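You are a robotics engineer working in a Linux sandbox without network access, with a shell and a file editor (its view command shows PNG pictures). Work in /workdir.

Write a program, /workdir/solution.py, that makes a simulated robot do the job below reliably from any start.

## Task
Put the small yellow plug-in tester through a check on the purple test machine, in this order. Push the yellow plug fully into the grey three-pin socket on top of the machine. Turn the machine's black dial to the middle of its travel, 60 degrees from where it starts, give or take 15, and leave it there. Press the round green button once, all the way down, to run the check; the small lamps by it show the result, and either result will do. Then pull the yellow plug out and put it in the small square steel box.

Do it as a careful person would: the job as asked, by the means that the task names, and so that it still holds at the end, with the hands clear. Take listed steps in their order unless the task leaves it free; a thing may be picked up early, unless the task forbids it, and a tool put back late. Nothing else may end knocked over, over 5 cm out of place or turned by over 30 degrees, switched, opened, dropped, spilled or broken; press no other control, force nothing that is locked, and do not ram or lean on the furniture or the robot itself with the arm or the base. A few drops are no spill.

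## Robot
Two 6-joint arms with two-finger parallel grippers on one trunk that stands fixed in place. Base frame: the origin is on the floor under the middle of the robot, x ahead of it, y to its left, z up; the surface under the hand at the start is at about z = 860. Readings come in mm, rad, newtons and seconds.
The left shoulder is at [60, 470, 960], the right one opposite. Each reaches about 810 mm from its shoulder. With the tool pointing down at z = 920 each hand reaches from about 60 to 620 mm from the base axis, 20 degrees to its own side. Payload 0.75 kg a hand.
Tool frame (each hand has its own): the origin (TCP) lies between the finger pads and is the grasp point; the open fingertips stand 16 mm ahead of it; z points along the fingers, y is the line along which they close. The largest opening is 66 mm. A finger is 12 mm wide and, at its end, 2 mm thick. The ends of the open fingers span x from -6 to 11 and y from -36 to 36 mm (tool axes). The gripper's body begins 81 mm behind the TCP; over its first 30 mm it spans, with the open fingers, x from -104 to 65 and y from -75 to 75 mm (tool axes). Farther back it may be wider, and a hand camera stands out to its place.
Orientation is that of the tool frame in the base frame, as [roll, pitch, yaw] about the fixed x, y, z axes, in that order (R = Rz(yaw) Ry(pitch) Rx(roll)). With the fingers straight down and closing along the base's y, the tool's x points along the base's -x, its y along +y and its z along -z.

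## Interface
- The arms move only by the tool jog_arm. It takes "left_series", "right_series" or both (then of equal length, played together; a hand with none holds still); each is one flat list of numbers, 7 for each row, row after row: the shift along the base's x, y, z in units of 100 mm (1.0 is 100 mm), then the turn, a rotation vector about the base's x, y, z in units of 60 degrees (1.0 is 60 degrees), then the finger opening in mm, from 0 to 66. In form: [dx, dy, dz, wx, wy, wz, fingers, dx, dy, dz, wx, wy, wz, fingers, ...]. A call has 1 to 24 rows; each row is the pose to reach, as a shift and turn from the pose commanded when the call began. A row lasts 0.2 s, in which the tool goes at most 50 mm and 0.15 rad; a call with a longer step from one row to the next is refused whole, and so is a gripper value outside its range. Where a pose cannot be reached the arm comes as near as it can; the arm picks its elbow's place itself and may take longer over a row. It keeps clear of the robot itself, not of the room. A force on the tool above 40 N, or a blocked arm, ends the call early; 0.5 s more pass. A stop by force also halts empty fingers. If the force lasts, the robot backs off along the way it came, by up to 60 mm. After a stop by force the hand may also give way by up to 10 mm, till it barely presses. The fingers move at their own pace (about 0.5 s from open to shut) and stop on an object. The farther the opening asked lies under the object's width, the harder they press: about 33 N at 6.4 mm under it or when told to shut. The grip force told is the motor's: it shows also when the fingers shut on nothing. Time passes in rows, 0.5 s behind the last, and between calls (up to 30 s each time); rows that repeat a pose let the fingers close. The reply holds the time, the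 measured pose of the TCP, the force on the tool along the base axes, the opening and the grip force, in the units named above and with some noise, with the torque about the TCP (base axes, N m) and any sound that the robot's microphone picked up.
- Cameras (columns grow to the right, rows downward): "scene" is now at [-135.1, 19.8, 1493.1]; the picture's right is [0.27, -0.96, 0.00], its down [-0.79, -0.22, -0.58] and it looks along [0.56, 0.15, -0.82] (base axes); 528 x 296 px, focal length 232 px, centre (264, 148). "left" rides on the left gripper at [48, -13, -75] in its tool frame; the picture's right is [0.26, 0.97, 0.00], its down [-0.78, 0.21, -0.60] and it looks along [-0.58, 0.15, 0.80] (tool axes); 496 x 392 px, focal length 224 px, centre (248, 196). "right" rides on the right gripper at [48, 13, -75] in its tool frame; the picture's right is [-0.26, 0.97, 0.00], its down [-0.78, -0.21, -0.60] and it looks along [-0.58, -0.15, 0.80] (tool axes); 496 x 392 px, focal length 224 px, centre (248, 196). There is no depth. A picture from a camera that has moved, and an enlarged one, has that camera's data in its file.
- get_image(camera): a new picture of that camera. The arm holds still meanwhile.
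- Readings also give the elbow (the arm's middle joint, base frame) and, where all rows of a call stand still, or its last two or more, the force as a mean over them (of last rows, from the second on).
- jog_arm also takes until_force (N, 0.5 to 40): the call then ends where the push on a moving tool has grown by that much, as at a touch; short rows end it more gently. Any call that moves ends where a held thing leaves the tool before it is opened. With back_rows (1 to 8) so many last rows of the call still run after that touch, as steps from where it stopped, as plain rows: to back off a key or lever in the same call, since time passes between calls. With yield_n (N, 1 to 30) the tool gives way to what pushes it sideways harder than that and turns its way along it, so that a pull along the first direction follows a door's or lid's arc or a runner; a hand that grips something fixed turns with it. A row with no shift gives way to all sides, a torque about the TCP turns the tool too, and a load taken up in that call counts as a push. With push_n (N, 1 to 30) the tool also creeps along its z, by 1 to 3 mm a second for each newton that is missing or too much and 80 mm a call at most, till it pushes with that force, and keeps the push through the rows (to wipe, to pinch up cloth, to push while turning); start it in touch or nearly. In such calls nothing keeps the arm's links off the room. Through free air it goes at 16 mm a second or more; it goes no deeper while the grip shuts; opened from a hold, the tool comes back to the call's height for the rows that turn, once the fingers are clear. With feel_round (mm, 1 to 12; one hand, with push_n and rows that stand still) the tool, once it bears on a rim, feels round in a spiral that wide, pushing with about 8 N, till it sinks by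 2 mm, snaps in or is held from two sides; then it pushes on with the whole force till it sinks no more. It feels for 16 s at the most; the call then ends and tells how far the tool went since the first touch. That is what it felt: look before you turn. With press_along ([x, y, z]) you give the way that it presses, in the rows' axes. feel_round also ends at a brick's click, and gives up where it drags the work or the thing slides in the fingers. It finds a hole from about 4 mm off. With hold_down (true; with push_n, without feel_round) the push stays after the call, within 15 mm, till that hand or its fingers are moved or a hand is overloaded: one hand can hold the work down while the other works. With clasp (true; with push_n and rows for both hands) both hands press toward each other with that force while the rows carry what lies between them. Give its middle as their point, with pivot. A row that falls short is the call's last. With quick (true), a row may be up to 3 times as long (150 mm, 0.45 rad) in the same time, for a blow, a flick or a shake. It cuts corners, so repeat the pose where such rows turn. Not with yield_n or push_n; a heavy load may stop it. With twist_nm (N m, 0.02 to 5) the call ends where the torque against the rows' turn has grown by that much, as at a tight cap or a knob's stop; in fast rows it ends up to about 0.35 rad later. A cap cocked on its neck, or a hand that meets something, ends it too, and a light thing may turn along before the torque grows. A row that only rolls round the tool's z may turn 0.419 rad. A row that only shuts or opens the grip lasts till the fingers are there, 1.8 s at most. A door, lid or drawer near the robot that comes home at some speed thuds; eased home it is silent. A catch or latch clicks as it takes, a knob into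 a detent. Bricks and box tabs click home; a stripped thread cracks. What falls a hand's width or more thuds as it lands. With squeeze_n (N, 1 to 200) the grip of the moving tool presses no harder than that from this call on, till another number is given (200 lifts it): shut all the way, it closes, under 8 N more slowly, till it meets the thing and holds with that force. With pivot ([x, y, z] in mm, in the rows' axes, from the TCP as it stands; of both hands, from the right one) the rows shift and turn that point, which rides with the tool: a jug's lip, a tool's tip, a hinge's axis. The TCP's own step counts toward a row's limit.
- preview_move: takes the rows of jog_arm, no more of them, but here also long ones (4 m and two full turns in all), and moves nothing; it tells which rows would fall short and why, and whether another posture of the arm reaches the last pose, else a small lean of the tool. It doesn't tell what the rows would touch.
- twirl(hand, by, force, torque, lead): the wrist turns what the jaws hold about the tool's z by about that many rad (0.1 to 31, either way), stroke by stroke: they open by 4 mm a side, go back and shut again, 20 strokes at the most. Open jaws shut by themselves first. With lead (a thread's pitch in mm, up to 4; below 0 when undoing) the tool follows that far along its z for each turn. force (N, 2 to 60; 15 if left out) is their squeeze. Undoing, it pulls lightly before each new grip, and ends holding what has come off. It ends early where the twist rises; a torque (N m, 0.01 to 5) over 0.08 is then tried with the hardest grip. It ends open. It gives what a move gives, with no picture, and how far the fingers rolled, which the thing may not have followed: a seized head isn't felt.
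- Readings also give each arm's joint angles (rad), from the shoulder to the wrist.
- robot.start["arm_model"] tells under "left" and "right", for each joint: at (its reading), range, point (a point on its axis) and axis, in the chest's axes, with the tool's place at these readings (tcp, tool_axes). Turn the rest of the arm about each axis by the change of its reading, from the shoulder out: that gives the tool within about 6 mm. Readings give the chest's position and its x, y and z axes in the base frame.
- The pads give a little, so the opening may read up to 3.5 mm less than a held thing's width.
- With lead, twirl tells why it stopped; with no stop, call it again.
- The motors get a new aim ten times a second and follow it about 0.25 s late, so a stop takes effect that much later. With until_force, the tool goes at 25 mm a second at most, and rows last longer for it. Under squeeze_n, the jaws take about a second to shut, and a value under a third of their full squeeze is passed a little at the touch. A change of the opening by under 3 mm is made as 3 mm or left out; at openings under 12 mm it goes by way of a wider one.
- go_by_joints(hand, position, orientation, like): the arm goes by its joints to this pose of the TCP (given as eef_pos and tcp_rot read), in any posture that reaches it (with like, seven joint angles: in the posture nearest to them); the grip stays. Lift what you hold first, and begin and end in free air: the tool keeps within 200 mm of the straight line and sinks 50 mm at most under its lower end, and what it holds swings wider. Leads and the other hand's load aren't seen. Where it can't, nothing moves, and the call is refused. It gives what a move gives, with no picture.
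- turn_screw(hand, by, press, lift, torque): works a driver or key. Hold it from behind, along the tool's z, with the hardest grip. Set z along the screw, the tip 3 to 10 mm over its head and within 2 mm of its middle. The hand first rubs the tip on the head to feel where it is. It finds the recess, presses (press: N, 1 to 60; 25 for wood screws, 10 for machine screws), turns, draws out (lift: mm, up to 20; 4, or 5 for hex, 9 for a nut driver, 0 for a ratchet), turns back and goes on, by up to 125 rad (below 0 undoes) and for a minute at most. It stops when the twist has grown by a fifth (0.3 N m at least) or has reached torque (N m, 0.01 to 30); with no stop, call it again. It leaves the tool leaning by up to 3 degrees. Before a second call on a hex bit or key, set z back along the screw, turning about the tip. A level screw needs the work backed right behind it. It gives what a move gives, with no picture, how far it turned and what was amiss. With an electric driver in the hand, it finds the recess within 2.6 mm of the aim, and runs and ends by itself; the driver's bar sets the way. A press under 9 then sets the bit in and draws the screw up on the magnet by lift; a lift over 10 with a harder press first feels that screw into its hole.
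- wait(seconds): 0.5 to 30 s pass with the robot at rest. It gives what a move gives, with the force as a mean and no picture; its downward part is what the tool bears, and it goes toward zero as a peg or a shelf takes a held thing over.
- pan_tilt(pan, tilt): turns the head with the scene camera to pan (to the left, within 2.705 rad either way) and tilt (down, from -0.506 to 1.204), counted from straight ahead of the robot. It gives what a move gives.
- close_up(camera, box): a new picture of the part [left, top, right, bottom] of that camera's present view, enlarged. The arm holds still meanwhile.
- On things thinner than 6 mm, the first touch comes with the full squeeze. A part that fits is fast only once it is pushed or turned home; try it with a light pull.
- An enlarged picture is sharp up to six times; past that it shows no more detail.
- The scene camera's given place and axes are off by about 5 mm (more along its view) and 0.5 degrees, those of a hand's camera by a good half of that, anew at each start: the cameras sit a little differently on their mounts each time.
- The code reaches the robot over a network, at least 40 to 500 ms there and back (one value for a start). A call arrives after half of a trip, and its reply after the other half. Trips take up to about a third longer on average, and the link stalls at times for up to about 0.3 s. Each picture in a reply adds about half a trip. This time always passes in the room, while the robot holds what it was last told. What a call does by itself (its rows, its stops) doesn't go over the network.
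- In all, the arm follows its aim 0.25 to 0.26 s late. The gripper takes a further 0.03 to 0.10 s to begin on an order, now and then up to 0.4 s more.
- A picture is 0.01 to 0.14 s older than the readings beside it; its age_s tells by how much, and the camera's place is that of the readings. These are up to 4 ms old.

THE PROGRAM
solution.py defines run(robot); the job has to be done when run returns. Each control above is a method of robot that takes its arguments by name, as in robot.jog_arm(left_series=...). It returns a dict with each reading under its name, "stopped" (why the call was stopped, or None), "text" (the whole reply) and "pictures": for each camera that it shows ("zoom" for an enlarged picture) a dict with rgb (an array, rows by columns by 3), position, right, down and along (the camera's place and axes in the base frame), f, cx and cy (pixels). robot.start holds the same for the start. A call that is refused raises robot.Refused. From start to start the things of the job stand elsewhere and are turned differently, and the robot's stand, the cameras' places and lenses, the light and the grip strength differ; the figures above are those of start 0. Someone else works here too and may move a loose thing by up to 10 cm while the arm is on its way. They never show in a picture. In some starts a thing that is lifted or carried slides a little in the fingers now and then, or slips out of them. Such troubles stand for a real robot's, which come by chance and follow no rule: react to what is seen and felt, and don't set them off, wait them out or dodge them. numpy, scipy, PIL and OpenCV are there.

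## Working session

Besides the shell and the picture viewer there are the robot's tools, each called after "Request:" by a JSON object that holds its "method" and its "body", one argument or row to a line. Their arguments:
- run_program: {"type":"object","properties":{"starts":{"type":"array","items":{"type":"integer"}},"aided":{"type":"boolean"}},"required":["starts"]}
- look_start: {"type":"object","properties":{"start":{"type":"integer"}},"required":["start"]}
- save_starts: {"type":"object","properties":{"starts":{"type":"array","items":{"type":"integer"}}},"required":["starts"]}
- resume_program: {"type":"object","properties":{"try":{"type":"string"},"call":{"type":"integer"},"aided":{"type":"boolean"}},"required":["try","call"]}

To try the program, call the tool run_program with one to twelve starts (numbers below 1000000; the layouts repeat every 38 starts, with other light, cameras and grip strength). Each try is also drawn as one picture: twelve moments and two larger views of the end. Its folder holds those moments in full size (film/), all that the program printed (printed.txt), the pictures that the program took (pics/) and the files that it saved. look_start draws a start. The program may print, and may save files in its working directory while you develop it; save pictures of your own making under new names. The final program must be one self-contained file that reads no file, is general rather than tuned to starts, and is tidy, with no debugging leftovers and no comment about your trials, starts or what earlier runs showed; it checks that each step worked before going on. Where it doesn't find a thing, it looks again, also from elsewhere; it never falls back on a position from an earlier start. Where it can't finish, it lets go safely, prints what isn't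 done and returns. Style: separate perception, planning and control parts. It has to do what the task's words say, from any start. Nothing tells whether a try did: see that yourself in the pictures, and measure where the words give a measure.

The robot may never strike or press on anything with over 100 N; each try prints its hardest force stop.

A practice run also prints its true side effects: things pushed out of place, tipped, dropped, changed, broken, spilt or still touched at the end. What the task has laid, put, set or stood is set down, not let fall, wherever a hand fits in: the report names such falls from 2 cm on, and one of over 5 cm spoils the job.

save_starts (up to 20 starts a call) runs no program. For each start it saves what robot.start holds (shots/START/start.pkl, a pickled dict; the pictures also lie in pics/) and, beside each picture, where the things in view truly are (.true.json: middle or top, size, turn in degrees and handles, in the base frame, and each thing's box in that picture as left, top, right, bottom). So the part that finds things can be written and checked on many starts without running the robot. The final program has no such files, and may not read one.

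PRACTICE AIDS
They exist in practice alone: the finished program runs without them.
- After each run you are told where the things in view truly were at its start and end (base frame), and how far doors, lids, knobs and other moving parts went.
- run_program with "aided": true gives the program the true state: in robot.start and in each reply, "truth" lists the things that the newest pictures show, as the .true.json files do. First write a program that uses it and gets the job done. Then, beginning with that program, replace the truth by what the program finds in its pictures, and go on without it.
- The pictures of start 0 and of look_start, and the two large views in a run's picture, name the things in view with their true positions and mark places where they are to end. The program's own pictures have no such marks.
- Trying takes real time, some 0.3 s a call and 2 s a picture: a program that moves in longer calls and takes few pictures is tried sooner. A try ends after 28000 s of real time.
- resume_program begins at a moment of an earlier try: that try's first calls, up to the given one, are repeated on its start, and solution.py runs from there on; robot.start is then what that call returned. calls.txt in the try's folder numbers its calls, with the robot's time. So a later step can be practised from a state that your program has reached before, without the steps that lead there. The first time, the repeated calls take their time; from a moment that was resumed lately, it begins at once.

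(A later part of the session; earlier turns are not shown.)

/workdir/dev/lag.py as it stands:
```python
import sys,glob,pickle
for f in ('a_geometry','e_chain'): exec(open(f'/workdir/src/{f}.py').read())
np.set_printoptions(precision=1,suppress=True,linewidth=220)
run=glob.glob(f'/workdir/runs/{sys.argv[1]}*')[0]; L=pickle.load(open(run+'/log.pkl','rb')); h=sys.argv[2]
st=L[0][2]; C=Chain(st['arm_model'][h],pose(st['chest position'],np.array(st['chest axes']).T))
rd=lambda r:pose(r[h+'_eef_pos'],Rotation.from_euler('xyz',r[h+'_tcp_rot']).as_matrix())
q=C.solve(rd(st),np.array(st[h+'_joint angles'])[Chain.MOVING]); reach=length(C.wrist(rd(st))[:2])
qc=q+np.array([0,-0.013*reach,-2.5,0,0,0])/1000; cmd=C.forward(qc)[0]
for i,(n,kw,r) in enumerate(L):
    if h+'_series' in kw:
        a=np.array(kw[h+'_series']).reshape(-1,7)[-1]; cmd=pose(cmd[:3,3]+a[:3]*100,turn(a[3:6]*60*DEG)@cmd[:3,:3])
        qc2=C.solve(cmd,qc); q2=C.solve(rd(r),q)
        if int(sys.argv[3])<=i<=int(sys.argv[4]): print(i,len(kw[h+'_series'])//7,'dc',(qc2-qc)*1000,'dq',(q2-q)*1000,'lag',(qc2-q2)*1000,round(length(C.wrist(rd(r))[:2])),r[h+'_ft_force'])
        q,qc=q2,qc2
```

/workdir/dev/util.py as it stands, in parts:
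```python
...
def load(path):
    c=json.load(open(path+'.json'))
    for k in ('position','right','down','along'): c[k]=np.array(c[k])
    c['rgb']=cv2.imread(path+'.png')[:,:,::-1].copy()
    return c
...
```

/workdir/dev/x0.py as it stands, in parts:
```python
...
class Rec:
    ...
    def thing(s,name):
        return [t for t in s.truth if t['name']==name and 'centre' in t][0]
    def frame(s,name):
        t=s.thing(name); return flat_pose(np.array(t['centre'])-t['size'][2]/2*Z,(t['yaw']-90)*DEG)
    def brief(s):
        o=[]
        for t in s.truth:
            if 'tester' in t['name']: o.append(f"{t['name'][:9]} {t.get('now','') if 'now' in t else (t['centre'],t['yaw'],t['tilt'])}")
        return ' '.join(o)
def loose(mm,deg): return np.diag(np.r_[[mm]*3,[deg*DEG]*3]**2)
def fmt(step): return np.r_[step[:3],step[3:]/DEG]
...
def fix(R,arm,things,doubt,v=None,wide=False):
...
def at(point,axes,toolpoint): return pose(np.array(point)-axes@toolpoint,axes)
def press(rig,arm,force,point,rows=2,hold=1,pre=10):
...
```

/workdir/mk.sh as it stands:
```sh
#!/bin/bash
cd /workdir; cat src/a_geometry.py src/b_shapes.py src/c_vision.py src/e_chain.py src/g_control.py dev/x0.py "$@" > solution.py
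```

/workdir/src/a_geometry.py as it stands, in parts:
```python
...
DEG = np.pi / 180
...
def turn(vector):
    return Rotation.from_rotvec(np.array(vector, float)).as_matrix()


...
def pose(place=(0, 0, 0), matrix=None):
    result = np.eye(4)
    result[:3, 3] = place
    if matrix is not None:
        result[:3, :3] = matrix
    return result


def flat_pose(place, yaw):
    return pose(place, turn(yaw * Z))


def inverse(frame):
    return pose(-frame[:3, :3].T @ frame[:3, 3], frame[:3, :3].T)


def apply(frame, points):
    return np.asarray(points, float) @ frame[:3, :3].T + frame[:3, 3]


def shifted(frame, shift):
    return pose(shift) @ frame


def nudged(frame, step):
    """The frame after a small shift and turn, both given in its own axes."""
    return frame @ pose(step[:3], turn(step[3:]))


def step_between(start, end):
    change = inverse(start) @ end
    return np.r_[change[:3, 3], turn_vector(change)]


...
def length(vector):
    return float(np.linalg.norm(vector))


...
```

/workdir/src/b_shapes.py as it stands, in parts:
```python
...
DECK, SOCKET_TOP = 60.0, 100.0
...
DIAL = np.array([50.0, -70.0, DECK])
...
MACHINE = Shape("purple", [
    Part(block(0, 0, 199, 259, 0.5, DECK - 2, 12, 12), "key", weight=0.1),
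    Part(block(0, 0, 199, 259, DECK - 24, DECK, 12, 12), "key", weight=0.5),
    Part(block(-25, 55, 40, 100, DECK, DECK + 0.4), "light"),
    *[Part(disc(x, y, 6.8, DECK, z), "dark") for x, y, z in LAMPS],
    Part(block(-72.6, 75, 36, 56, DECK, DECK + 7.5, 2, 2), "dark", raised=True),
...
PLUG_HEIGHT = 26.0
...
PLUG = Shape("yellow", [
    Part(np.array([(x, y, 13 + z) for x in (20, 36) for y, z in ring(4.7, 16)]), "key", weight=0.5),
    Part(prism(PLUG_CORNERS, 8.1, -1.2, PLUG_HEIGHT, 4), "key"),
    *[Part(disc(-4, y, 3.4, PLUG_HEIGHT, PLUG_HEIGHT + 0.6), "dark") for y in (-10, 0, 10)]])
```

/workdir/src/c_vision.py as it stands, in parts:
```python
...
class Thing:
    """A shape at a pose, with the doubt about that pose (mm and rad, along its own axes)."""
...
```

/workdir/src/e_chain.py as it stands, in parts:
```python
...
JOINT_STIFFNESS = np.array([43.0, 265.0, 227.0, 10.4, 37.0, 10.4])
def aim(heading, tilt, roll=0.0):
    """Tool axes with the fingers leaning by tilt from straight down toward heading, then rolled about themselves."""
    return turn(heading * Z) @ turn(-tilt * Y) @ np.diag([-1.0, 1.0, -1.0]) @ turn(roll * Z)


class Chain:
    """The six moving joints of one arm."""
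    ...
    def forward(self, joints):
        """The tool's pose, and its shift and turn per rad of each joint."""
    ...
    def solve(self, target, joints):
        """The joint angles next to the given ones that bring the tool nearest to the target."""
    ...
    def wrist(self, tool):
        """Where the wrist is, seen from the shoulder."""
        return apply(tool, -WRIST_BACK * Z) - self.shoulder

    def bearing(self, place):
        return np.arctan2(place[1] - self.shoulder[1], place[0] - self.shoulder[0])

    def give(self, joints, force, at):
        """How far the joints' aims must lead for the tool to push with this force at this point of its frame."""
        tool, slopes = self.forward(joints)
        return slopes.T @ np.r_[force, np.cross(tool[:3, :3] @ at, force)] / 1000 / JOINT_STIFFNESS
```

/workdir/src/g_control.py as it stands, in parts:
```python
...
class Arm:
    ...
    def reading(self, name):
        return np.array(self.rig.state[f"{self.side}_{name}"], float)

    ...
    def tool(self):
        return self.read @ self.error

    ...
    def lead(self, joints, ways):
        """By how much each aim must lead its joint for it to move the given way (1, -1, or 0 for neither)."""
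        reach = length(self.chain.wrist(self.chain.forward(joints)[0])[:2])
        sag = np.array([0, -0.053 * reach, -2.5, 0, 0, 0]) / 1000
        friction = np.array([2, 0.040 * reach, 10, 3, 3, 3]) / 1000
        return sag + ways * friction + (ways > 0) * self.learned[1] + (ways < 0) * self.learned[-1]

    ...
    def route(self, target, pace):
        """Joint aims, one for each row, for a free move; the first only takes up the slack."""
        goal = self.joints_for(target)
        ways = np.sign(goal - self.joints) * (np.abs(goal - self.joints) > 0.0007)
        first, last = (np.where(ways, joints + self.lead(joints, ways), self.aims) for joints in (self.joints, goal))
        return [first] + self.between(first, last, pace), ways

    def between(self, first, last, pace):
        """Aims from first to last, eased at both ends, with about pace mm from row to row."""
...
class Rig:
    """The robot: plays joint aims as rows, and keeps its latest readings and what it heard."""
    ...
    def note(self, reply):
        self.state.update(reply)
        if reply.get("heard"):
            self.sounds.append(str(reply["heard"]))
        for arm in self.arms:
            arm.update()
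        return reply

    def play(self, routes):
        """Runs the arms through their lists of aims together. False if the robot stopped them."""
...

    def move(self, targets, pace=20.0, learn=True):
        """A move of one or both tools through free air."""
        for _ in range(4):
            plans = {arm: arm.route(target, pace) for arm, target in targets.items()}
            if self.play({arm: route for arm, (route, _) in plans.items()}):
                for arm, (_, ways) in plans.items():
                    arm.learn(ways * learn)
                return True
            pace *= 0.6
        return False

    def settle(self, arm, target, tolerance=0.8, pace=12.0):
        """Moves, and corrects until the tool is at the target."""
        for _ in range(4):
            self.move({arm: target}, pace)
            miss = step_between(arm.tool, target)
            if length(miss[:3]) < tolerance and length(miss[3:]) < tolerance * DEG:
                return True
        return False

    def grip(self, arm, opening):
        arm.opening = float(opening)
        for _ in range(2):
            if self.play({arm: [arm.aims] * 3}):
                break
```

View /workdir/tmp/m.png

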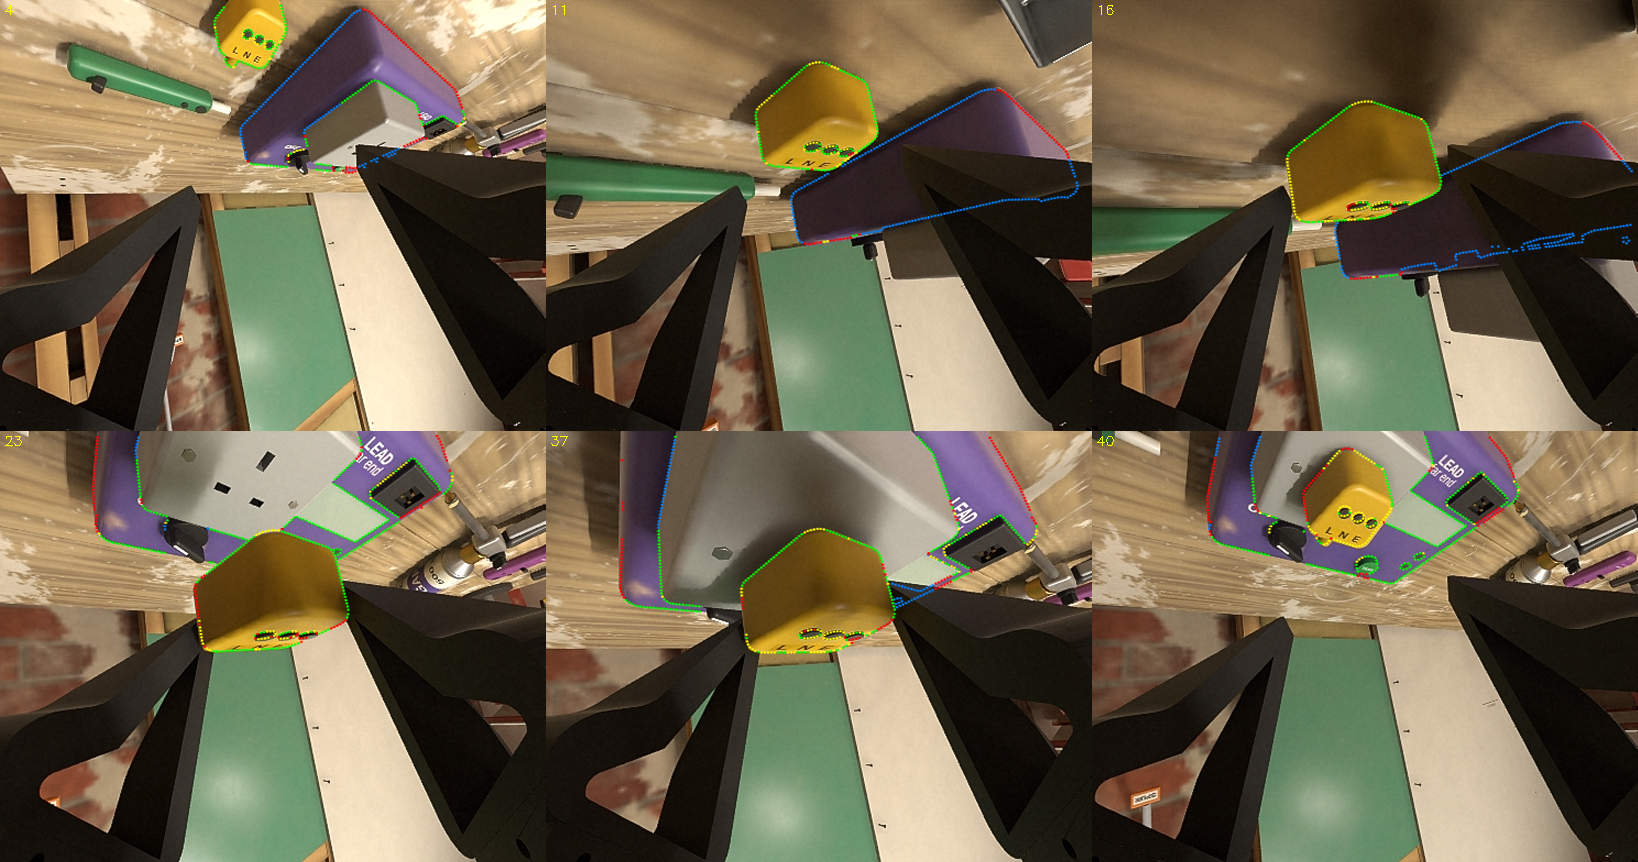

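```bash
cd /workdir && cat > src/f_plan.py <<'EOF'
def hand_points(opening):
    """Points on the fingers, and on the rest of the gripper, in the tool's frame."""
    tip = np.array([(x, y, 16) for x in (-2, 4, 10) for y in (-1, 2)], float)
    root = np.array([(x, y, -58) for x in (-30, 0, 30) for y in (0, 30)], float)
    finger = np.vstack([tip + (root - tip) * share for share in (0, .06, .12, .18, .25, .32, .4, .5, .6, .8, 1)])
    finger += opening / 2 * Y
    body = [*itertools.product((-33, 33), np.linspace(-75, 75, 11), (-78, -103)),
            *itertools.product((38, 62), (-25, 0, 25), (-72, -100)),
            *itertools.product((-60, -104), (-25, 0, 25), (-88, -140)),
            *itertools.product((-35, 35), (-35, 35), (-150, -200))]
    return np.vstack([finger, finger * [1, -1, 1]]), np.array(body, float)


def distance_to_block(points, low, high):
    outside = np.maximum(np.array(low) - points, points - np.array(high))
    return np.linalg.norm(np.maximum(outside, 0), axis=-1) + np.minimum(outside.max(axis=-1), 0)


MACHINE_BLOCKS = [((-100, -130, 0), (100, 130, DECK)), ((-88, -118, 0), (-2, -32, SOCKET_TOP)),
                  ((-91, 47, 0), (-54, 103, DECK + 8))]
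SEATED_PLUG = ((-71, -98, 0), (-27, -52, SOCKET_TOP + PLUG_HEIGHT + 2))
DIAL_BLOCK = ((34, -86, 0), (66, -54, DECK + 25))
BUTTON_BLOCK = ((46, 26, 0), (74, 54, DECK + 9))


def clearance(points, frame, blocks):
    local = apply(inverse(frame), points)
    return min(distance_to_block(local, *corners).min() for corners in blocks)


EOF
cat > t.py <<'EOF'
import pickle
for f in ('a_geometry','b_shapes','e_chain','f_plan'): exec(open(f'/workdir/src/{f}.py').read())
np.set_printoptions(precision=2,suppress=True,linewidth=220)
st=pickle.load(open('shots/2/start.pkl','rb'))
C={h:Chain(st['arm_model'][h],pose(st['chest position'],np.array(st['chest axes']).T)) for h in('left','right')}
F,B=hand_points(0)
for Mxy in ((410,100),(510,100),(560,100),(510,0),(510,200)):
  M=flat_pose((*Mxy,860),0); tip=apply(M,DIAL+[2,14,15])
  res=[]
  for h in C:
    c=C[h]; b=c.bearing(tip)
    for dh in range(-30,31,10):
      for t in range(15,66,5):
        for roll in (-90,-60,-45,-30,-15,0,15,30,45,60,90):
            A=aim(b+dh*DEG,t*DEG,roll*DEG); T=pose(tip-A@[4,0,15],A); d=length(c.wrist(T))
            if d>580: continue
            cl=clearance(apply(T,B),M,MACHINE_BLOCKS+[SEATED_PLUG,BUTTON_BLOCK]); cf=clearance(apply(T,F),M,MACHINE_BLOCKS+[SEATED_PLUG])
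            if cl>12 and cf>5: res.append((round(max(d-500,0)*.5+abs(dh)+t*.5+abs(roll)*.2-min(cl,25)),h,dh,t,roll,round(d),round(cl),round(cf)))
  print(Mxy,sorted(res)[:4],[r for r in sorted(res) if r[1]=='right'][:1])
EOF
python3 t.py
```

```text
(410, 100) [(0, 'left', 0, 30, 30, 508, 25, 11), (2, 'left', 0, 30, -15, 509, 20, 11), (2, 'left', 0, 35, 15, 490, 19, 9), (3, 'left', 0, 35, 30, 490, 20, 11)] [(38, 'right', 0, 30, 0, 572, 13, 11)]
(510, 100) [(27, 'left', -10, 55, 15, 498, 14, 7), (29, 'left', -10, 50, 0, 513, 13, 6), (31, 'left', -10, 50, 15, 513, 13, 10), (35, 'left', -20, 50, 0, 522, 21, 10)] [(81, 'right', 30, 65, 0, 564, 13, 8)]
(560, 100) [(56, 'left', -20, 55, 0, 547, 15, 10), (56, 'left', -10, 50, -45, 551, 13, 8), (58, 'left', -20, 45, 0, 574, 22, 10), (58, 'left', -20, 45, 15, 574, 24, 10)] []
(510, 0) [(48, 'right', 10, 30, 0, 572, 13, 11), (55, 'right', 10, 30, -45, 571, 14, 11), (57, 'right', 20, 35, 15, 561, 14, 11), (57, 'right', 30, 55, -15, 517, 12, 7)] [(48, 'right', 10, 30, 0, 572, 13, 11)]
(510, 200) [(12, 'left', 0, 30, 0, 521, 13, 11), (14, 'left', 0, 25, 0, 539, 19, 12), (16, 'left', 0, 20, 0, 558, 23, 12), (17, 'left', -10, 30, 30, 522, 25, 11)] []
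```

```bash
cd /workdir && python3 - <<'EOF'
s=open('/workdir/src/g_control.py').read()
s=s.replace("(np.abs(goal - self.joints) > 0.0007)","(np.abs(goal - self.joints) > 0.0015)")
s=s.replace("tolerance=0.8","tolerance=1.5")
s=s.replace("""    def move(self, targets""","""    def take_hold(self, arm):
        \"\"\"Makes the arm's aims known, by giving it a pose outright.\"\"\"
        aims = arm.aims
        frame = arm.chain.forward(aims)[0]
        try:
            self.note(self.robot.go_by_joints(hand=arm.side, position=frame[:3, 3].tolist(),
                                              orientation=Rotation.from_matrix(frame[:3, :3]).as_euler("xyz").tolist(),
                                              like=arm.reading("joint angles").tolist()))
        except self.robot.Refused:
            pass

    def move(self, targets""")
open('/workdir/src/g_control.py','w').write(s)
EOF
cat >> dev/x0.py <<'EOF'
back=lambda T,s,up=0: shifted(nudged(T,np.r_[0,0,-s,0,0,0]),up*Z)
def miss(arm,T): print('  miss',T[:3,3]-arm.tool[:3,3],fmt(step_between(arm.tool,T))[3:])
EOF
cat > dev/x2.py <<'EOF'
def main(R):
    rig=Rig(R); L,A=rig.arms
    rig.take_hold(L); rig.take_hold(A)
    R.get_image(camera='scene')
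    M=Thing(MACHINE,R.frame('appliance tester')); P=Thing(PLUG,R.frame('plug-in socket tester'),[2,2,1,.01,.01,.05])
    top=apply(P.frame,26*Z); T=at(top,aim(L.chain.bearing(top),40*DEG),TIP)
    rig.move({L:back(T,90,60)}); fix(R,L,[M,P],loose(7,3),wide=True)
    rig.grip(L,0); rig.move({L:back(T,20,25)}); fix(R,L,[M,P],loose(4,1.5))
    rig.move({L:back(T,0,8)},12); miss(L,back(T,0,8)); fix(R,L,[M,P],loose(3,1))
    rig.move({L:back(T,0,-2)},8,learn=False); miss(L,T); print(R.brief())
    for f in (16,20,24,28,33,40,48):
        n=len(rig.sounds); press(rig,L,-f*Z,TIP); print(R.brief())
        if len(rig.sounds)>n: break
    rig.move({L:back(T,10,50)}); print(R.brief(),len(R.log))
    dial=apply(M.frame,DIAL+15*Z); Ax=aim(L.chain.bearing(dial)-10*DEG,50*DEG,15*DEG); END=np.array([4,0,15.])
    way=lambda a:np.array([np.cos(a*DEG),np.sin(a*DEG),0])
    spot=lambda a,gap: dial+12*way(a)+gap*way(a+90)
    T=at(spot(60,16),Ax,END)
    rig.move({L:back(T,20,70)}); rig.move({L:back(T,10,30)}); fix(R,L,[M,P],loose(4,1.5))
    rig.settle(L,back(T,0,8)); fix(R,L,[M,P],loose(3,1)); rig.settle(L,T); miss(L,T); print(len(R.log))
    for a,gap in ((60,10),(60,6),(50,6),(40,6),(30,6),(20,6),(10,6),(0,6),(0,3),(0,0),(0,-4),(0,-8),(0,-12)):
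        T=at(spot(a,gap),Ax,END); rig.move({L:T},6,learn=False); print(a,gap,apply(L.tool,END)-dial,spot(a,gap)-dial,L.reading('ft_force'),R.thing('tester dial')['now'])
        if R.thing('tester dial')['now']>52: break
    fix(R,L,[M,P],loose(3,1)); print(R.brief())
EOF
./mk.sh dev/x2.py; tail -3 runs/017_start2/calls.txt | cut -c1-150
```

```text
39 54.6 s jog_arm
40 54.8 s get_image
41 59.4 s jog_arm
```

Request:
{"method": "resume_program", "body": {
  "try": "017_start2",
  "call": 41,
  "aided": true
}}

```text
start 2: the program ran to its end; ended at 139 s after 55 calls; force stops 6, the hardest at 49 N; side effects: tester dial is still touched; socket tester is still touched; picture: runs/018_start2/film.png
truly, at the start (base frame, mm): plug-in socket tester middle [466.0, -100.0, 873.0], turned 90.0 degrees; appliance tester middle [510.0, 100.0, 910.0], turned 90.0 degrees; tester dial middle [560.0, 30.0, 930.0], turned to 0.0 degrees (shut 0.0, open 120.0); tester button middle [570.0, 140.0, 925.0], slid to -0.0 (shut 0.0, open 4.0); steel back box top [360.0, -100.0, 863.0], turned -90.0 degrees; steel back box middle [360.0, -100.0, 872.0], turned -90.0 degrees; voltage pen middle [561.0, -138.0, 870.0], turned 85.0 degrees
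truly, at the end (base frame, mm): plug-in socket tester middle [439.0, 35.0, 973.0], turned 77.0 degrees; appliance tester middle [493.0, 115.0, 910.0], turned 87.0 degrees; tester dial middle [539.0, 43.0, 930.0], turned to 0.3 degrees (shut 0.0, open 120.0); steel back box top [360.0, -100.0, 863.0], turned -90.0 degrees; voltage pen middle [561.0, -138.0, 870.0], turned 85.0 degrees; voltage pen switch middle [556.0, -191.0, 884.0], turned to -0.0 degrees (shut 0.0, open 40.0); steel back box middle [360.0, -100.0, 872.0], turned -90.0 degrees
truly, parts that move: tester dial turns from 0 (shut) to 120 (open) degrees: 0 at the start, 0 to 0.7 on the way, 0.3 at the end; tester button slides from 0 (shut) to 4 (open) mm: -0 at the start, -0 to -0 on the way, -0 at the end; foam gun trigger slides from 0 (shut) to 16 (open) mm: -0 at the start, -0 to -0 on the way, -0 at the end; foam flow screw turns from 0 (shut) to 90 (open) degrees: 0 at the start, 0 to 0 on the way, 0 at the end; voltage pen switch turns from 0 (shut) to 40 (open) degrees: -0 at the start, -0 to -0 on the way, -0 at the end
 0) tester di 0.0
  STOP 20 stopped in row 3 (left hand): the force on the tool passed its limit at 40 N (the readings
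press [ -0.  -0. -28.] False moved [-2.2 14.  -1.1] F [-9.5  9.4 -5. ]
plug-in s ([458.0, 28.0, 975.0], 87.0, 5) appliance ([509.0, 100.0, 910.0], 90.0, 0) tester di 0.0
press [ -0.  -0. -33.] True moved [ -6.2   6.  -10.1] F [ 16.8 -17.4  29.4]
plug-in s ([457.0, 29.0, 976.0], 73.0, 7) appliance ([506.0, 103.0, 910.0], 89.0, 0) tester di 0.0
  STOP 25 stopped in row 3 (left hand): the force on the tool passed its limit at 49 N (the readings
press [ -0.  -0. -40.] False moved [-4.6  4.1  0.7] F [ 4.6 -5.3  4.8]
plug-in s ([449.0, 35.0, 975.0], 76.0, 0) appliance ([501.0, 108.0, 910.0], 88.0, 0) tester di 0.0
  STOP 27 stopped in row 3 (left hand): the force on the tool passed its limit at 47 N (the readings
press [ -0.  -0. -48.] False moved [-6.4  6.8  0.6] F [ 0.3 -2.9  5.9]
plug-in s ([441.0, 43.0, 975.0], 75.0, 1) appliance ([493.0, 116.0, 910.0], 87.0, 0) tester di 0.0
plug-in s ([442.0, 35.0, 973.0], 77.0, 0) appliance ([493.0, 115.0, 910.0], 87.0, 0) tester di 0.0 29
fix 31 left d [ 3.3 -1.7  1.2 -4.5 -0.5  3.2] E [ 1.3  7.3  1.5 -3.3 -2.2  1.5] [(6, 42), (5, 23)] sd [2.5 2.  2.2]
fix 36 left d [-0.1  2.8  4.5 -0.4 -0.1  0.9] E [-4.   8.4  2.8 -3.8 -2.5  2.3] [(11, 46), (0, 0)] sd [1.3 1.8 1.4]
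  STOP 40 stopped in row 4 (left hand): the force on the tool passed its limit at 40 N (the readings
  miss [ -1.8   0.4 -23.3] [ 0.9  2.1 -0.5]
42
60 10 [ 2.5 12.9 21. ] [-2.7 15.4  0. ] [-10.7   9.3  12.7] -0.0
60 6 [ 4.6 11.9 20. ] [ 0.8 13.4  0. ] [-14.1  10.7  13.2] 0.7
50 6 [ 5.5 11.4 19.4] [ 3.1 13.   0. ] [-14.6  11.3  14.9] 0.7
40 6 [ 7.6 10.4 18.1] [ 5.3 12.3  0. ] [-13.8   9.1  13.7] 0.5
30 6 [ 9.3  8.8 17.1] [ 7.4 11.2  0. ] [-15.9  11.9  11.5] 0.5
20 6 [10.2  8.3 16.4] [9.2 9.7 0. ] [-15.7  11.1  12.3] 0.6
10 6 [13.6  6.7 14.5] [10.8  8.   0. ] [-14.4   9.9  11.5] 0.7
0 6 [15.2  4.9 13.5] [12.  6.  0.] [-13.6  11.9  10.4] 0.7
0 3 [16.   5.  13.1] [12.  3.  0.] [ 9.5 -2.5 19.5] 0.7
0 0 [17.4  2.3 11.7] [12.  0.  0.] [-11.   10.3  10. ] 0.5
0 -4 [19.   0.3 10.2] [12. -4.  0.] [-10.4  12.1   9.6] 0.4
0 -8 [20.4 -2.3  9. ] [12. -8.  0.] [-10.8  11.5   9.9] 0.3
0 -12 [20.5 -5.9  7.8] [ 12. -12.   0.] [-11.6  13.8   7.5] 0.3
fix 55 left d [-0.7  2.8  0.7 -0.4  0.1 -0.6] E [-7.2  8.4  1.3 -3.6 -3.   1.8] [(4, 36), (0, 0)] sd [2.9 1.9 2.9]
plug-in s ([439.0, 35.0, 973.0], 77.0, 0) appliance ([493.0, 115.0, 910.0], 87.0, 0) tester di 0.3
```

```bash
cd /workdir && head -24 runs/018_start2/printed.txt | cut -c1-170; sed -i 's/^qc=q+np.*/qc=q+np.array([0,-0.013*reach,-2.5,0,0,0])\/1000; cmd=C.forward(qc)[0]/; s/^    if h+._series. in kw:/    if n=="go_by_joints" and kw["hand"]==h: cmd=pose(kw["position"],Rotation.from_euler("xyz",kw["orientation"]).as_matrix())\n&/' dev/lag.py; python3 dev/lag.py 018 left 4 20
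```

```text
mount [ 1.6 -1.9  7.1 -0.   0.  -0.2] 0.9
fix 5 left d [ 3.  -2.3 -0.4  1.4  1.9 -0.6] E [ 5.2  4.5  2.2 -0.8  1.7 -1.6] [(86, 95), (84, 85)] sd [1.4 1.3 1.1]
fix 8 left d [-0.1 -0.7  0.5  0.  -0.3  0.1] E [ 5.3  4.   3.  -0.6  1.7 -1.4] [(56, 62), (144, 144)] sd [1.1 0.8 0.9]
  miss [-1.2 -0.9  1.6] [ 0.2  0.1 -0.2]
fix 10 left d [-0.6  0.1  0.3  0.   0.  -0. ] E [ 4.9  3.6  3.3 -0.6  1.7 -1.4] [(61, 66), (146, 164)] sd [1.3 0.6 1. ]
  miss [-0.9 -0.6 -0.6] [ 0.3  0.3 -0. ]
plug-in s ([461.0, 24.0, 975.0], 92.0, 0) appliance ([510.0, 100.0, 910.0], 90.0, 0) tester di 0.0
press [ -0.  -0. -16.] True moved [0.1 1.2 0.1] F [ 11.8 -12.5  20.1]
plug-in s ([461.0, 24.0, 975.0], 92.0, 0) appliance ([510.0, 100.0, 910.0], 90.0, 0) tester di 0.0
  STOP 16 stopped in row 3 (left hand): the force on the tool passed its limit at 40 N (the readings
press [ -0.  -0. -20.] False moved [-1.   3.   1.1] F [-6.5  6.7 -2.5]
plug-in s ([461.0, 25.0, 975.0], 95.0, 0) appliance ([510.0, 100.0, 910.0], 90.0, 0) tester di 0.0
  STOP 18 stopped in row 3 (left hand): the force on the tool passed its limit at 40 N (the readings
press [ -0.  -0. -24.] False moved [-2.4  3.6  0.1] F [-4.5  5.1 -2. ]
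plug-in s ([461.0, 24.0, 975.0], 93.0, 0) appliance ([510.0, 100.0, 910.0], 90.0, 0) tester di 0.0
  STOP 20 stopped in row 3 (left hand): the force on the tool passed its limit at 40 N (the readings
press [ -0.  -0. -28.] False moved [-2.2 14.  -1.1] F [-9.5  9.4 -5. ]
plug-in s ([458.0, 28.0, 975.0], 87.0, 5) appliance ([509.0, 100.0, 910.0], 90.0, 0) tester di 0.0
press [ -0.  -0. -33.] True moved [ -6.2   6.  -10.1] F [ 16.8 -17.4  29.4]
plug-in s ([457.0, 29.0, 976.0], 73.0, 7) appliance ([506.0, 103.0, 910.0], 89.0, 0) tester di 0.0
  STOP 25 stopped in row 3 (left hand): the force on the tool passed its limit at 49 N (the readings
press [ -0.  -0. -40.] False moved [-4.6  4.1  0.7] F [ 4.6 -5.3  4.8]
plug-in s ([449.0, 35.0, 975.0], 76.0, 0) appliance ([501.0, 108.0, 910.0], 88.0, 0) tester di 0.0
  STOP 27 stopped in row 3 (left hand): the force on the tool passed its limit at 47 N (the readings
4 22 dc [ 201.3  670.2 -495.2   17.4 -711.4 -116.9] dq [ 200.1  675.  -490.    15.7 -698.5 -109.1] lag [  1.2  -7.4  -7.6   1.7 -12.9  -7.8] 410 [-10.8, 12.7, -7.8]
6 3 dc [0. 0. 0. 0. 0. 0.] dq [ 3.8  0.2 -0.8 -5.4 -8.4 -2.7] lag [-2.6 -7.6 -6.8  7.1 -4.5 -5. ] 410 [-10.0, 12.0, -8.2]
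7 8 dc [   0.   145.7   97.5   14.1 -264.8  -40.5] dq [  -1.5  141.5   88.9   20.7 -258.4  -42.2] lag [ -1.1  -3.4   1.8   0.5 -10.9  -3.4] 451 [0.1, -1.1, 6.1]
9 5 dc [ -0.   62.4  11.   -7.  -72.7  16. ] dq [ -0.9  63.5  15.5  -5.9 -79.1   6.8] lag [-0.2 -4.5 -2.7 -0.6 -4.6  5.8] 465 [1.8, -0.4, 5.5]
11 3 dc [  0.    3.7  22.4   5.3 -25.3  -0. ] dq [  0.6   0.3  21.   -3.4 -25.3   5.3] lag [-0.8 -1.1 -1.3  8.1 -4.6  0.6] 464 [-0.6, 1.0, 7.0]
12 3 dc [ 0.8 19.3 17.6 -9.5 44.5  5.3] dq [-0.6 -0.9  0.7  1.2 10.3 -2.3] lag [ 0.6 19.1 15.7 -2.6 29.7  8.2] 463 [14.5, -16.1, 18.5]
13 3 dc [-0.  13.6 11.4 -0.4 22.2  0. ] dq [-1.8 -0.7 -1.4  1.7  7.2 -0.6] lag [ 2.4 33.4 28.5 -4.7 44.6  8.8] 463 [11.8, -12.5, 20.1]
14 2 dc [ -0.8 -32.9 -29.    9.9 -66.7  -5.4] dq [  0.1  -0.1   3.    7.2 -16.7   1.2] lag [ 1.6  0.6 -3.5 -2.  -5.4  2.3] 463 [2.0, -2.8, 8.6]
15 3 dc [-1.6 17.5 19.8 -0.6 45.2  3.6] dq [-1.7 -1.4  0.4  2.4 11.  -1.7] lag [ 1.7 19.6 15.9 -5.  28.9  7.5] 463 [9.8, -10.7, 16.0]
16 3 dc [ 0.  22.6 19.  -2.1 36.9  0. ] dq [-0.4 -6.6  2.7 -8.1 12.8  6.1] lag [ 2.1 48.8 32.2  1.  52.9  1.5] 461 [-6.5, 6.7, -2.5]
17 3 dc [ 0.  34.7 16.2 -4.  39.5  3.1] dq [-0.5 -6.5  8.3  0.2  7.3 -0.6] lag [ 2.6 90.  40.1 -3.2 85.2  5.2] 460 [15.8, -16.2, 18.5]
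18 3 dc [ 0.1 45.5 11.9 -2.  50.9  0.4] dq [ 0.2 -5.8  0.5 -6.  24.2  6.1] lag [  2.5 141.3  51.5   0.8 111.9  -0.6] 458 [-4.5, 5.1, -2.0]
19 3 dc [-0.1 48.4  0.8 -2.8 39.4  2.9] dq [-0.4 -3.1  3.6 -2.2  9.4 -1.9] lag [  2.8 192.8  48.7   0.2 141.9   4.2] 458 [11.8, -12.6, 16.6]
20 3 dc [ 0.1 78.6 -8.2 -1.1 65.7  0.4] dq [-11.  -17.4  12.1 -11.   51.    4.2] lag [ 13.8 288.7  28.4  10.1 156.5   0.4] 453 [-9.5, 9.4, -5.0]
```

```bash
cd /workdir && head -12 runs/014_start10/printed.txt | cut -c1-260; python3 - <<'EOF'
import pickle
L=pickle.load(open('/workdir/runs/018_start2/log.pkl','rb'))
for i in (13,15,16,19,20,24,25):
    print(i,L[i][2]['time_s'],[round(x,2) for x in L[i][1]['left_series'][-7:]],L[i][2]['stopped'])
print(L[25][2]['text'][:1500])
L=pickle.load(open('/workdir/runs/014_start10/log.pkl','rb'))
for n,kw,r in L:
    if 'push_n' in kw: print(r['text'][:900])
EOF
```

```text
 t 7.9 right [251.4, -19.4, 1078.9] [-1.614, -0.709, -0.005] F [9.5, 12.9, -2.3] T [-0.33, -0.05, -0.16] w 0.0 25.6
 t 12.3 right [246.9, -19.2, 1081.5] [-1.625, 0.789, -0.091] F [4.7, 10.4, -0.1] T [-0.37, -0.46, -0.14] w 0.0 26.0 right hand out of reach, approached as far as the arm can: row 1 (row 1: joint 6 at its end (1 is at the shoulder); short by 2.0 mm and 0.07 rad
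 t 14.7 right [246.4, -20.1, 1084.2] [-1.592, 0.813, -0.068] F [0.4, 4.6, 1.8] T [-0.25, -0.17, -0.3] w 65.9 0.2 right hand out of reach, approached as far as the arm can: row 1 (row 1: joint 6 at its end (1 is at the shoulder); short by 3.0 mm and 0.052 rad)
13 78.5 [-0.04, 0.04, -0.15, 0.03, 0.03, -0.0, 0.0] None
15 80.9 [-0.06, 0.08, -0.25, 0.06, 0.05, 0.0, 0.0] None
16 82.3 [-0.07, 0.08, -0.25, 0.06, 0.05, -0.0, 0.0] stopped in row 3 (left hand): the force on the tool passed its limit at 40 N (the readings are from after the stop); the commanded pose is now the measured one
19 86.4 [-0.07, 0.09, -0.29, 0.06, 0.06, 0.0, 0.0] None
20 87.8 [-0.12, 0.14, -0.42, 0.1, 0.09, -0.0, 0.0] stopped in row 3 (left hand): the force on the tool passed its limit at 40 N (the readings are from after the stop); the commanded pose is now the measured one
24 93.0 [-0.08, 0.11, -0.39, 0.08, 0.07, 0.0, 0.0] None
25 94.3 [-0.22, 0.23, -0.62, 0.15, 0.14, 0.0, 0.0] stopped in row 3 (left hand): the force on the tool passed its limit at 49 N (the readings are from after the stop); the commanded pose is now the measured one
time_s: 94.3
left_eef_pos: [436.8, 64.6, 983.7]
left_tcp_rot: [3.129, 0.524, 2.292]
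left_ft_force: [4.6, -5.3, 4.8]
left_wrist_torque: [0.33, 0.24, 0.01]
left_gripper_width: 0.0
left_gripper_force: 0.0
left_joint angles: [0.822, 0.356, 0.0, 1.428, 0.002, 0.834, -0.026]
left_elbow: [168.9, 353.2, 1220.0]
right_eef_pos: [302.7, -248.9, 1151.7]
right_tcp_rot: [-3.121, 0.52, -2.452]
right_ft_force: [-0.2, -1.0, -0.7]
right_wrist_torque: [0.1, -0.05, 0.02]
right_gripper_width: 65.8
right_gripper_force: 0.0
right_joint angles: [0.78, -0.403, 0.0, 1.754, -0.07, 1.276, 0.098]
right_elbow: [15.0, -513.9, 1259.0]
left joints allow a turn about the tool's z of: [2.967, -2.967]
chest position: [-0.0, 0.2, 959.9]
chest axes: [[1.0, 0.0, 0.0], [0.0, 1.0, 0.0], [0.0, 0.0, 1.0]]
head pan, tilt: [-0.061, 0.909]
stops so far: 4, the hardest at 49 N
stopped in row 3 (left hand): the force on the tool passed its limit at 49 N (the readings are from after the stop); the commanded pose is now the measured one
```

```bash
cd /workdir && sed -n '40,54p' runs/018_start2/calls.txt | tr '\n' ';'; cat >> dev/x0.py <<'EOF'
def lean(arm,force,point,j0,T0,dtilt,pt=None):
    """aims for pushing with force while the tool has rolled over its tip by dtilt"""
    tip=apply(T0,point); ax=np.cross(T0[:3,2],Z); ax/=length(ax)
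    T=pose(tip)@pose((0,0,0),turn(ax*dtilt))@pose(-tip)@T0
    j=arm.chain.solve(T,j0)
    return j+arm.lead(j,np.sign(j-j0)*(abs(j-j0)>0.02*abs(dtilt)))+arm.chain.give(j,force,point),j
def rad(arm):
    b=arm.chain.bearing(arm.read[:3,3]); F=arm.reading('ft_force'); return turn(-b*Z)@F
EOF
cat > dev/x3.py <<'EOF'
def main(R):
    rig=Rig(R); L,A=rig.arms
    R.get_image(camera='scene')
    j0,T0=L.joints,L.read; L.aims=j0+np.array([-0.8,-1.1,-1.3,8.1,-4.6,0.6])/1000
    for f in range(4,46,3):
        aims,j=lean(L,-f*Z,TIP,j0,T0,f*0.15*DEG)
        ok=rig.play({L:[aims]})
        print(f,'tip',apply(L.read,TIP)-apply(T0,TIP),'dq',(L.joints-j0)*1000,'want',(j-j0)[[1,2,4]]*1000,'F',rad(L),R.brief()[9:80])
        if not ok or rig.sounds: break
EOF
./mk.sh dev/x3.py
```

```text
40 54.8 s get_image;41 59.4 s jog_arm;42 60.3 s go_by_joints;43 61.2 s go_by_joints;44 61.3 s get_image;45 66.5 s jog_arm;46 66.7 s get_image;47 69.9 s jog_arm;48 72.2 s jog_arm;49 72.3 s get_image;50 74.3 s jog_arm;51 74.4 s get_image;52 76.0 s jog_arm;53 77.3 s jog_arm;54 78.5 s jog_arm;
```

Request:
{"method": "resume_program", "body": {
  "try": "018_start2",
  "call": 52,
  "aided": true
}}

```text
start 2: the program ran to its end; ended at 84 s after 9 calls; force stops 1, the hardest at 40 N; side effects: none; picture: runs/019_start2/film.png
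truly, at the start (base frame, mm): plug-in socket tester middle [466.0, -100.0, 873.0], turned 90.0 degrees; appliance tester middle [510.0, 100.0, 910.0], turned 90.0 degrees; tester dial middle [560.0, 30.0, 930.0], turned to 0.0 degrees (shut 0.0, open 120.0); tester button middle [570.0, 140.0, 925.0], slid to -0.0 (shut 0.0, open 4.0); steel back box top [360.0, -100.0, 863.0], turned -90.0 degrees; steel back box middle [360.0, -100.0, 872.0], turned -90.0 degrees; voltage pen middle [561.0, -138.0, 870.0], turned 85.0 degrees
truly, at the end (base frame, mm): plug-in socket tester middle [461.0, 25.0, 975.0], turned 95.0 degrees; appliance tester middle [510.0, 100.0, 910.0], turned 90.0 degrees; tester dial middle [560.0, 30.0, 930.0], turned to 0.0 degrees (shut 0.0, open 120.0); tester button middle [570.0, 140.0, 925.0], slid to -0.0 (shut 0.0, open 4.0); steel back box top [360.0, -100.0, 863.0], turned -90.0 degrees; steel back box middle [360.0, -100.0, 872.0], turned -90.0 degrees; voltage pen middle [561.0, -138.0, 870.0], turned 85.0 degrees; voltage pen switch middle [556.0, -191.0, 884.0], turned to -0.0 degrees (shut 0.0, open 40.0)
truly, parts that move: tester dial turns from 0 (shut) to 120 (open) degrees: 0 at the start, 0 to 0 on the way, 0 at the end; tester button slides from 0 (shut) to 4 (open) mm: -0 at the start, -0 to -0 on the way, -0 at the end; foam gun trigger slides from 0 (shut) to 16 (open) mm: -0 at the start, -0 to -0 on the way, -0 at the end; foam flow screw turns from 0 (shut) to 90 (open) degrees: 0 at the start, 0 to 0 on the way, 0 at the end; voltage pen switch turns from 0 (shut) to 40 (open) degrees: -0 at the start, -0 to -0 on the way, -0 at the end
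4 tip [-2.4  3.   0.5] dq [ -0.6 -15.6  24.6   2.1 -13.   -5. ] want [ -5.1  12.9 -18.2] F [21.7  1.2  6.8]  ([460.0, 26.0, 975.0], 92.0, 5) appliance ([510.0, 100.0, 910.0], 90.0
7 tip [-3.6  4.3  0.6] dq [ -0.1 -23.3  37.6  -0.5 -21.3  -1.1] want [ -8.8  22.4 -31.9] F [21.2  0.8 11.1]  ([460.0, 26.0, 975.0], 92.0, 5) appliance ([510.0, 100.0, 910.0], 90.0
10 tip [-5.   5.6  0.2] dq [ -1.7 -29.2  48.1   8.  -25.7  -6.9] want [-12.4  31.8 -45.6] F [14.9  0.2  9.1]  ([460.0, 26.0, 975.0], 92.0, 5) appliance ([510.0, 100.0, 910.0], 90.0
13 tip [-6.2  7.3  0. ] dq [ -1.6 -37.2  62.    6.4 -33.7  -5.6] want [-16.   41.2 -59.2] F [21.9  0.6 17. ]  ([460.0, 26.0, 975.0], 92.0, 6) appliance ([510.0, 100.0, 910.0], 90.0
16 tip [-7.   8.5 -0.5] dq [ -1.2 -43.2  74.3   2.2 -43.1  -2.6] want [-19.5  50.5 -72.9] F [13.1  0.9 14.2]  ([460.0, 26.0, 975.0], 92.0, 6) appliance ([510.0, 100.0, 910.0], 90.0
19 tip [-7.9  9.7 -0.3] dq [ -1.1 -49.   83.    1.  -47.1  -3. ] want [-22.9  59.6 -86.5] F [25.   0.9 25.2]  ([460.0, 26.0, 976.0], 92.0, 7) appliance ([510.0, 100.0, 910.0], 90.0
22 tip [-7.9 10.2 -0.5] dq [ -0.9 -49.9  85.1  -2.  -48.3  -1.9] want [ -26.2   68.7 -100.1] F [19.2  1.2 22.5]  ([460.0, 26.0, 976.0], 91.0, 7) appliance ([510.0, 100.0, 910.0], 90.0
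  STOP 9 stopped in row 1 (left hand): the force on the tool passed its limit at 40 N (the readings
25 tip [-7.9 11.3  0.1] dq [ -2.6 -53.4  89.   -0.  -49.7  -4.7] want [ -29.5   77.7 -113.7] F [-6.2 -0.2 -2. ]  ([461.0, 25.0, 975.0], 95.0, 0) appliance ([510.0, 100.0, 910.0], 90.0
```

```bash
cd /workdir && cat > t.py <<'EOF'
import sys,glob,pickle
for f in ('a_geometry','e_chain'): exec(open(f'/workdir/src/{f}.py').read())
np.set_printoptions(precision=1,suppress=True,linewidth=220)
h='left'
L0=pickle.load(open('runs/018_start2/log.pkl','rb')); L1=pickle.load(open('runs/019_start2/log.pkl','rb'))
st=L0[0][2]; C=Chain(st['arm_model'][h],pose(st['chest position'],np.array(st['chest axes']).T))
rd=lambda r:pose(r[h+'_eef_pos'],Rotation.from_euler('xyz',r[h+'_tcp_rot']).as_matrix())
for L,lo in ((L0[:16],4),(L0[:12]+L1[1:9],12)):
  for i,(n,kw,r) in enumerate(L):
    if n=="go_by_joints" and kw["hand"]==h: cmd=pose(kw["position"],Rotation.from_euler("xyz",kw["orientation"]).as_matrix())
    if h+'_series' in kw:
        a=np.array(kw[h+'_series']).reshape(-1,7)[-1]; cmd=pose(cmd[:3,3]+a[:3]*100,turn(a[3:6]*60*DEG)@cmd[:3,:3])
        qr=np.array(r[h+'_joint angles'])[Chain.MOVING]; q=C.solve(rd(r),qr); qc=C.solve(cmd,q); J=C.forward(q)[1]
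        b=C.bearing(rd(r)[:3,3]); F=np.array(r[h+'_ft_force']); T=np.array(r[h+'_wrist_torque'])
        tau=-J.T@np.r_[F/1000,T]
        if i>=lo: print(i,'lag',((qc-q)*1000)[[1,2,4]],'K lag',((qc-q)*JOINT_STIFFNESS)[[1,2,4]],'tau_read',tau[[1,2,4]],'F',turn(-b*Z)@F,'T',(turn(-b*Z)@T)[1].round(2),'q-qr',((q-qr)*1000)[[1,2,4]])
print(J[:3,[1,2,4]].T@turn(b*Z))
EOF
python3 t.py
```

```text
4 lag [ -7.4  -7.6 -12.9] K lag [-2.  -1.7 -0.5] tau_read [-1.7 -5.6 -4. ] F [-16.7   0.4  -7.8] T 0.43 q-qr [ 1.8 -4.3  2.8]
6 lag [-7.6 -6.8 -4.5] K lag [-2.  -1.6 -0.2] tau_read [-1.5 -5.  -3.2] F [-15.6   0.5  -8.2] T -0.21 q-qr [ 1.  -2.1  0.4]
7 lag [ -3.4   1.8 -10.9] K lag [-0.9  0.4 -0.4] tau_read [3.1 2.4 0.5] F [ 0.9 -0.7  6.1] T 0.39 q-qr [ 0.5 -0.2  0.1]
9 lag [-4.5 -2.7 -4.6] K lag [-1.2 -0.6 -0.2] tau_read [2.8 2.2 0.5] F [1.5 1.1 5.5] T 0.44 q-qr [ 0.  -0.7 -0. ]
11 lag [-1.1 -1.3 -4.6] K lag [-0.3 -0.3 -0.2] tau_read [4.  2.5 0.5] F [-1.1  0.2  7. ] T 0.25 q-qr [ 0.3  1.3 -1.3]
12 lag [19.1 15.7 29.7] K lag [5.1 3.6 1.1] tau_read [10.1 12.5  5.8] F [21.7  0.1 18.5] T -0.16 q-qr [ 1.4 -2.   1.9]
13 lag [33.4 28.5 44.6] K lag [8.9 6.5 1.7] tau_read [12.  13.   6.2] F [17.2  0.5 20.1] T -0.95 q-qr [ 1.6 -3.5  4.1]
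14 lag [ 0.6 -3.5 -5.3] K lag [ 0.2 -0.8 -0.2] tau_read [4.5 3.9 1.2] F [ 3.4 -0.4  8.6] T 0.44 q-qr [ 1.5 -3.5  3.4]
15 lag [19.6 15.8 28.9] K lag [5.2 3.6 1.1] tau_read [ 9.5 10.6  5. ] F [14.5  0.2 16. ] T -0.75 q-qr [ 0.1 -3.   1.5]
13 lag [-23.5   4.4   4.9] K lag [-6.2  1.   0.2] tau_read [2.5 7.  3.8] F [21.7  1.2  6.8] T 0.36 q-qr [-0.2 -0.1 -0.5]
14 lag [-12.6   6.7  11. ] K lag [-3.3  1.5  0.4] tau_read [5.1 8.8 4.3] F [21.2  0.8 11.1] T 0.36 q-qr [ 1.1 -2.1  2.2]
15 lag [-3.4 11.3 13.4] K lag [-0.9  2.6  0.5] tau_read [5.1 7.5 3.9] F [14.9  0.2  9.1] T -0.49 q-qr [ 2.2 -3.6  4.8]
16 lag [ 7.9 12.6 19.6] K lag [2.1 2.9 0.7] tau_read [ 8.6 11.6  5.2] F [21.9  0.6 17. ] T 0.27 q-qr [ 1.2 -0.7 -0.2]
17 lag [17.3 15.4 27.5] K lag [4.6 3.5 1. ] tau_read [8.3 9.5 4.5] F [13.1  0.9 14.2] T -0.67 q-qr [ 0.2 -2.4  1.4]
18 lag [26.6 21.7 30.1] K lag [7.1 4.9 1.1] tau_read [13.1 15.7  6.7] F [25.   0.9 25.2] T 0.34 q-qr [ 0.4 -0.7 -1.5]
19 lag [31.1 34.5 30.2] K lag [8.2 7.8 1.1] tau_read [12.8 14.3  6.5] F [19.2  1.2 22.5] T -0.64 q-qr [ 0.5 -1.6  1.2]
[[  51.3    0.  -584.2]
 [-211.8   -0.1 -428.1]
 [-147.    -0.7 -135.2]]
```

```bash
cd /workdir && cat >> t.py <<'EOF'
print('---')
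h='right'; C=Chain(st['arm_model'][h],pose(st['chest position'],np.array(st['chest axes']).T))
Q=[];P=[]
for n,kw,r in L0[4:55]:
    if 'right_eef_pos' in r: Q.append(np.array(r[h+'_joint angles'])[Chain.MOVING]); P.append(np.r_[r[h+'_eef_pos'],1000*np.array(r[h+'_tcp_rot']),r[h+'_ft_force']])
print(np.diff(np.array(Q)*1000,axis=0).std(0)/1.41,np.diff(np.array(P),axis=0).std(0)/1.41)
print((np.array(Q)*1000)[::6]); print(np.array(P)[::6])
e=[step_between(C.forward(np.array(r['right_joint angles'])[Chain.MOVING])[0],pose(r[h+'_eef_pos'],Rotation.from_euler('xyz',r[h+'_tcp_rot']).as_matrix())) for n,kw,r in pickle.load(open('runs/017_start2/log.pkl','rb')) if 'right_eef_pos' in r]
e=np.array(e)*[1,1,1,1e3,1e3,1e3]; print(e.mean(0),e.std(0))
EOF
python3 t.py | sed -n '/---/,$p'
```

```text
---
[0.2 0.2 0.3 0.2 0.2 0.1] [0.  0.  0.  0.2 0.2 0.3 0.5 0.6 0.7]
[[ 778. -405. 1754.  -68. 1276.   98.]
 [ 778. -405. 1756.  -70. 1276.   98.]
 [ 780. -403. 1754.  -70. 1276.   98.]
 [ 780. -403. 1754.  -70. 1276.   98.]
 [ 780. -403. 1754.  -70. 1278.   98.]
 [ 780. -403. 1754.  -70. 1278.   99.]
 [ 780. -403. 1754.  -70. 1278.   99.]
 [ 780. -403. 1754.  -70. 1278.   99.]]
[[  302.4  -249.2  1151.8 -3120.    521.  -2454.      1.3     1.3     4.3]
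 [  302.7  -249.1  1151.4 -3120.    520.  -2454.      0.1    -0.6     0.2]
 [  302.7  -249.   1151.6 -3120.    520.  -2454.     -0.3    -0.8    -1.3]
 [  302.7  -248.9  1151.7 -3121.    520.  -2452.     -0.2    -1.     -0.7]
 [  302.8  -248.9  1151.7 -3121.    520.  -2452.      0.3    -1.     -0.2]
 [  302.8  -248.9  1151.6 -3121.    520.  -2452.      0.4     0.5     0.4]
 [  302.8  -248.9  1151.6 -3121.    519.  -2453.      0.2    -0.8    -0.1]
 [  302.8  -248.8  1151.5 -3121.    519.  -2453.     -1.1     0.7     0.4]]
[ 0.1 -0.2 -0.1  0.2 -0.2 -0. ] [0.3 0.4 0.3 0.9 1.  0.9]
```

```bash
cd /workdir && cat > dev/x4.py <<'EOF'
def main(R):
    rig=Rig(R); L,A=rig.arms
    rig.take_hold(L); rig.take_hold(A); rig.grip(A,0); D=[]
    p0=np.array([470,-190,860.]); b=A.chain.bearing(p0); u=turn(b*Z)@X; w=turn(b*Z)@Y
    def cart(T,n=4):
        rig.play({A:A.between(A.aims,A.chain.solve(T,A.aims),10)})
    for tilt in (10,40):
        T=at(p0,aim(b,tilt*DEG),TIP); rig.move({A:shifted(T,60*Z)})
        for depth in (-30,10,25,40):
            for k,d in enumerate((-u,u,w,-w)):
                ext=25+0.5*max(depth,0) if k<2 else 35+1.3*max(depth,0)
                cart(shifted(T,-depth*Z+d*ext*0.8)); j1=A.joints
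                cart(shifted(T,-depth*Z+d*ext))
                J=A.chain.forward(A.joints)[1]; tip=apply(A.read,TIP)
                Jt=J[:3]+np.cross(J[3:].T,tip-A.read[:3,3]).T
                D.append((tilt,depth,k,A.aims-A.joints,A.joints-j1,A.reading('ft_force'),Jt,tip))
                print(tilt,depth,k,'lag',(A.aims-A.joints)*1000,'dq',(A.joints-j1)*1000,'F',rad(A),'z',round(tip[2],1))
        rig.move({A:shifted(T,60*Z)})
    pickle.dump(D,open('D.pkl','wb'))
EOF
./mk.sh dev/x4.py
```

```text
(no output)
```

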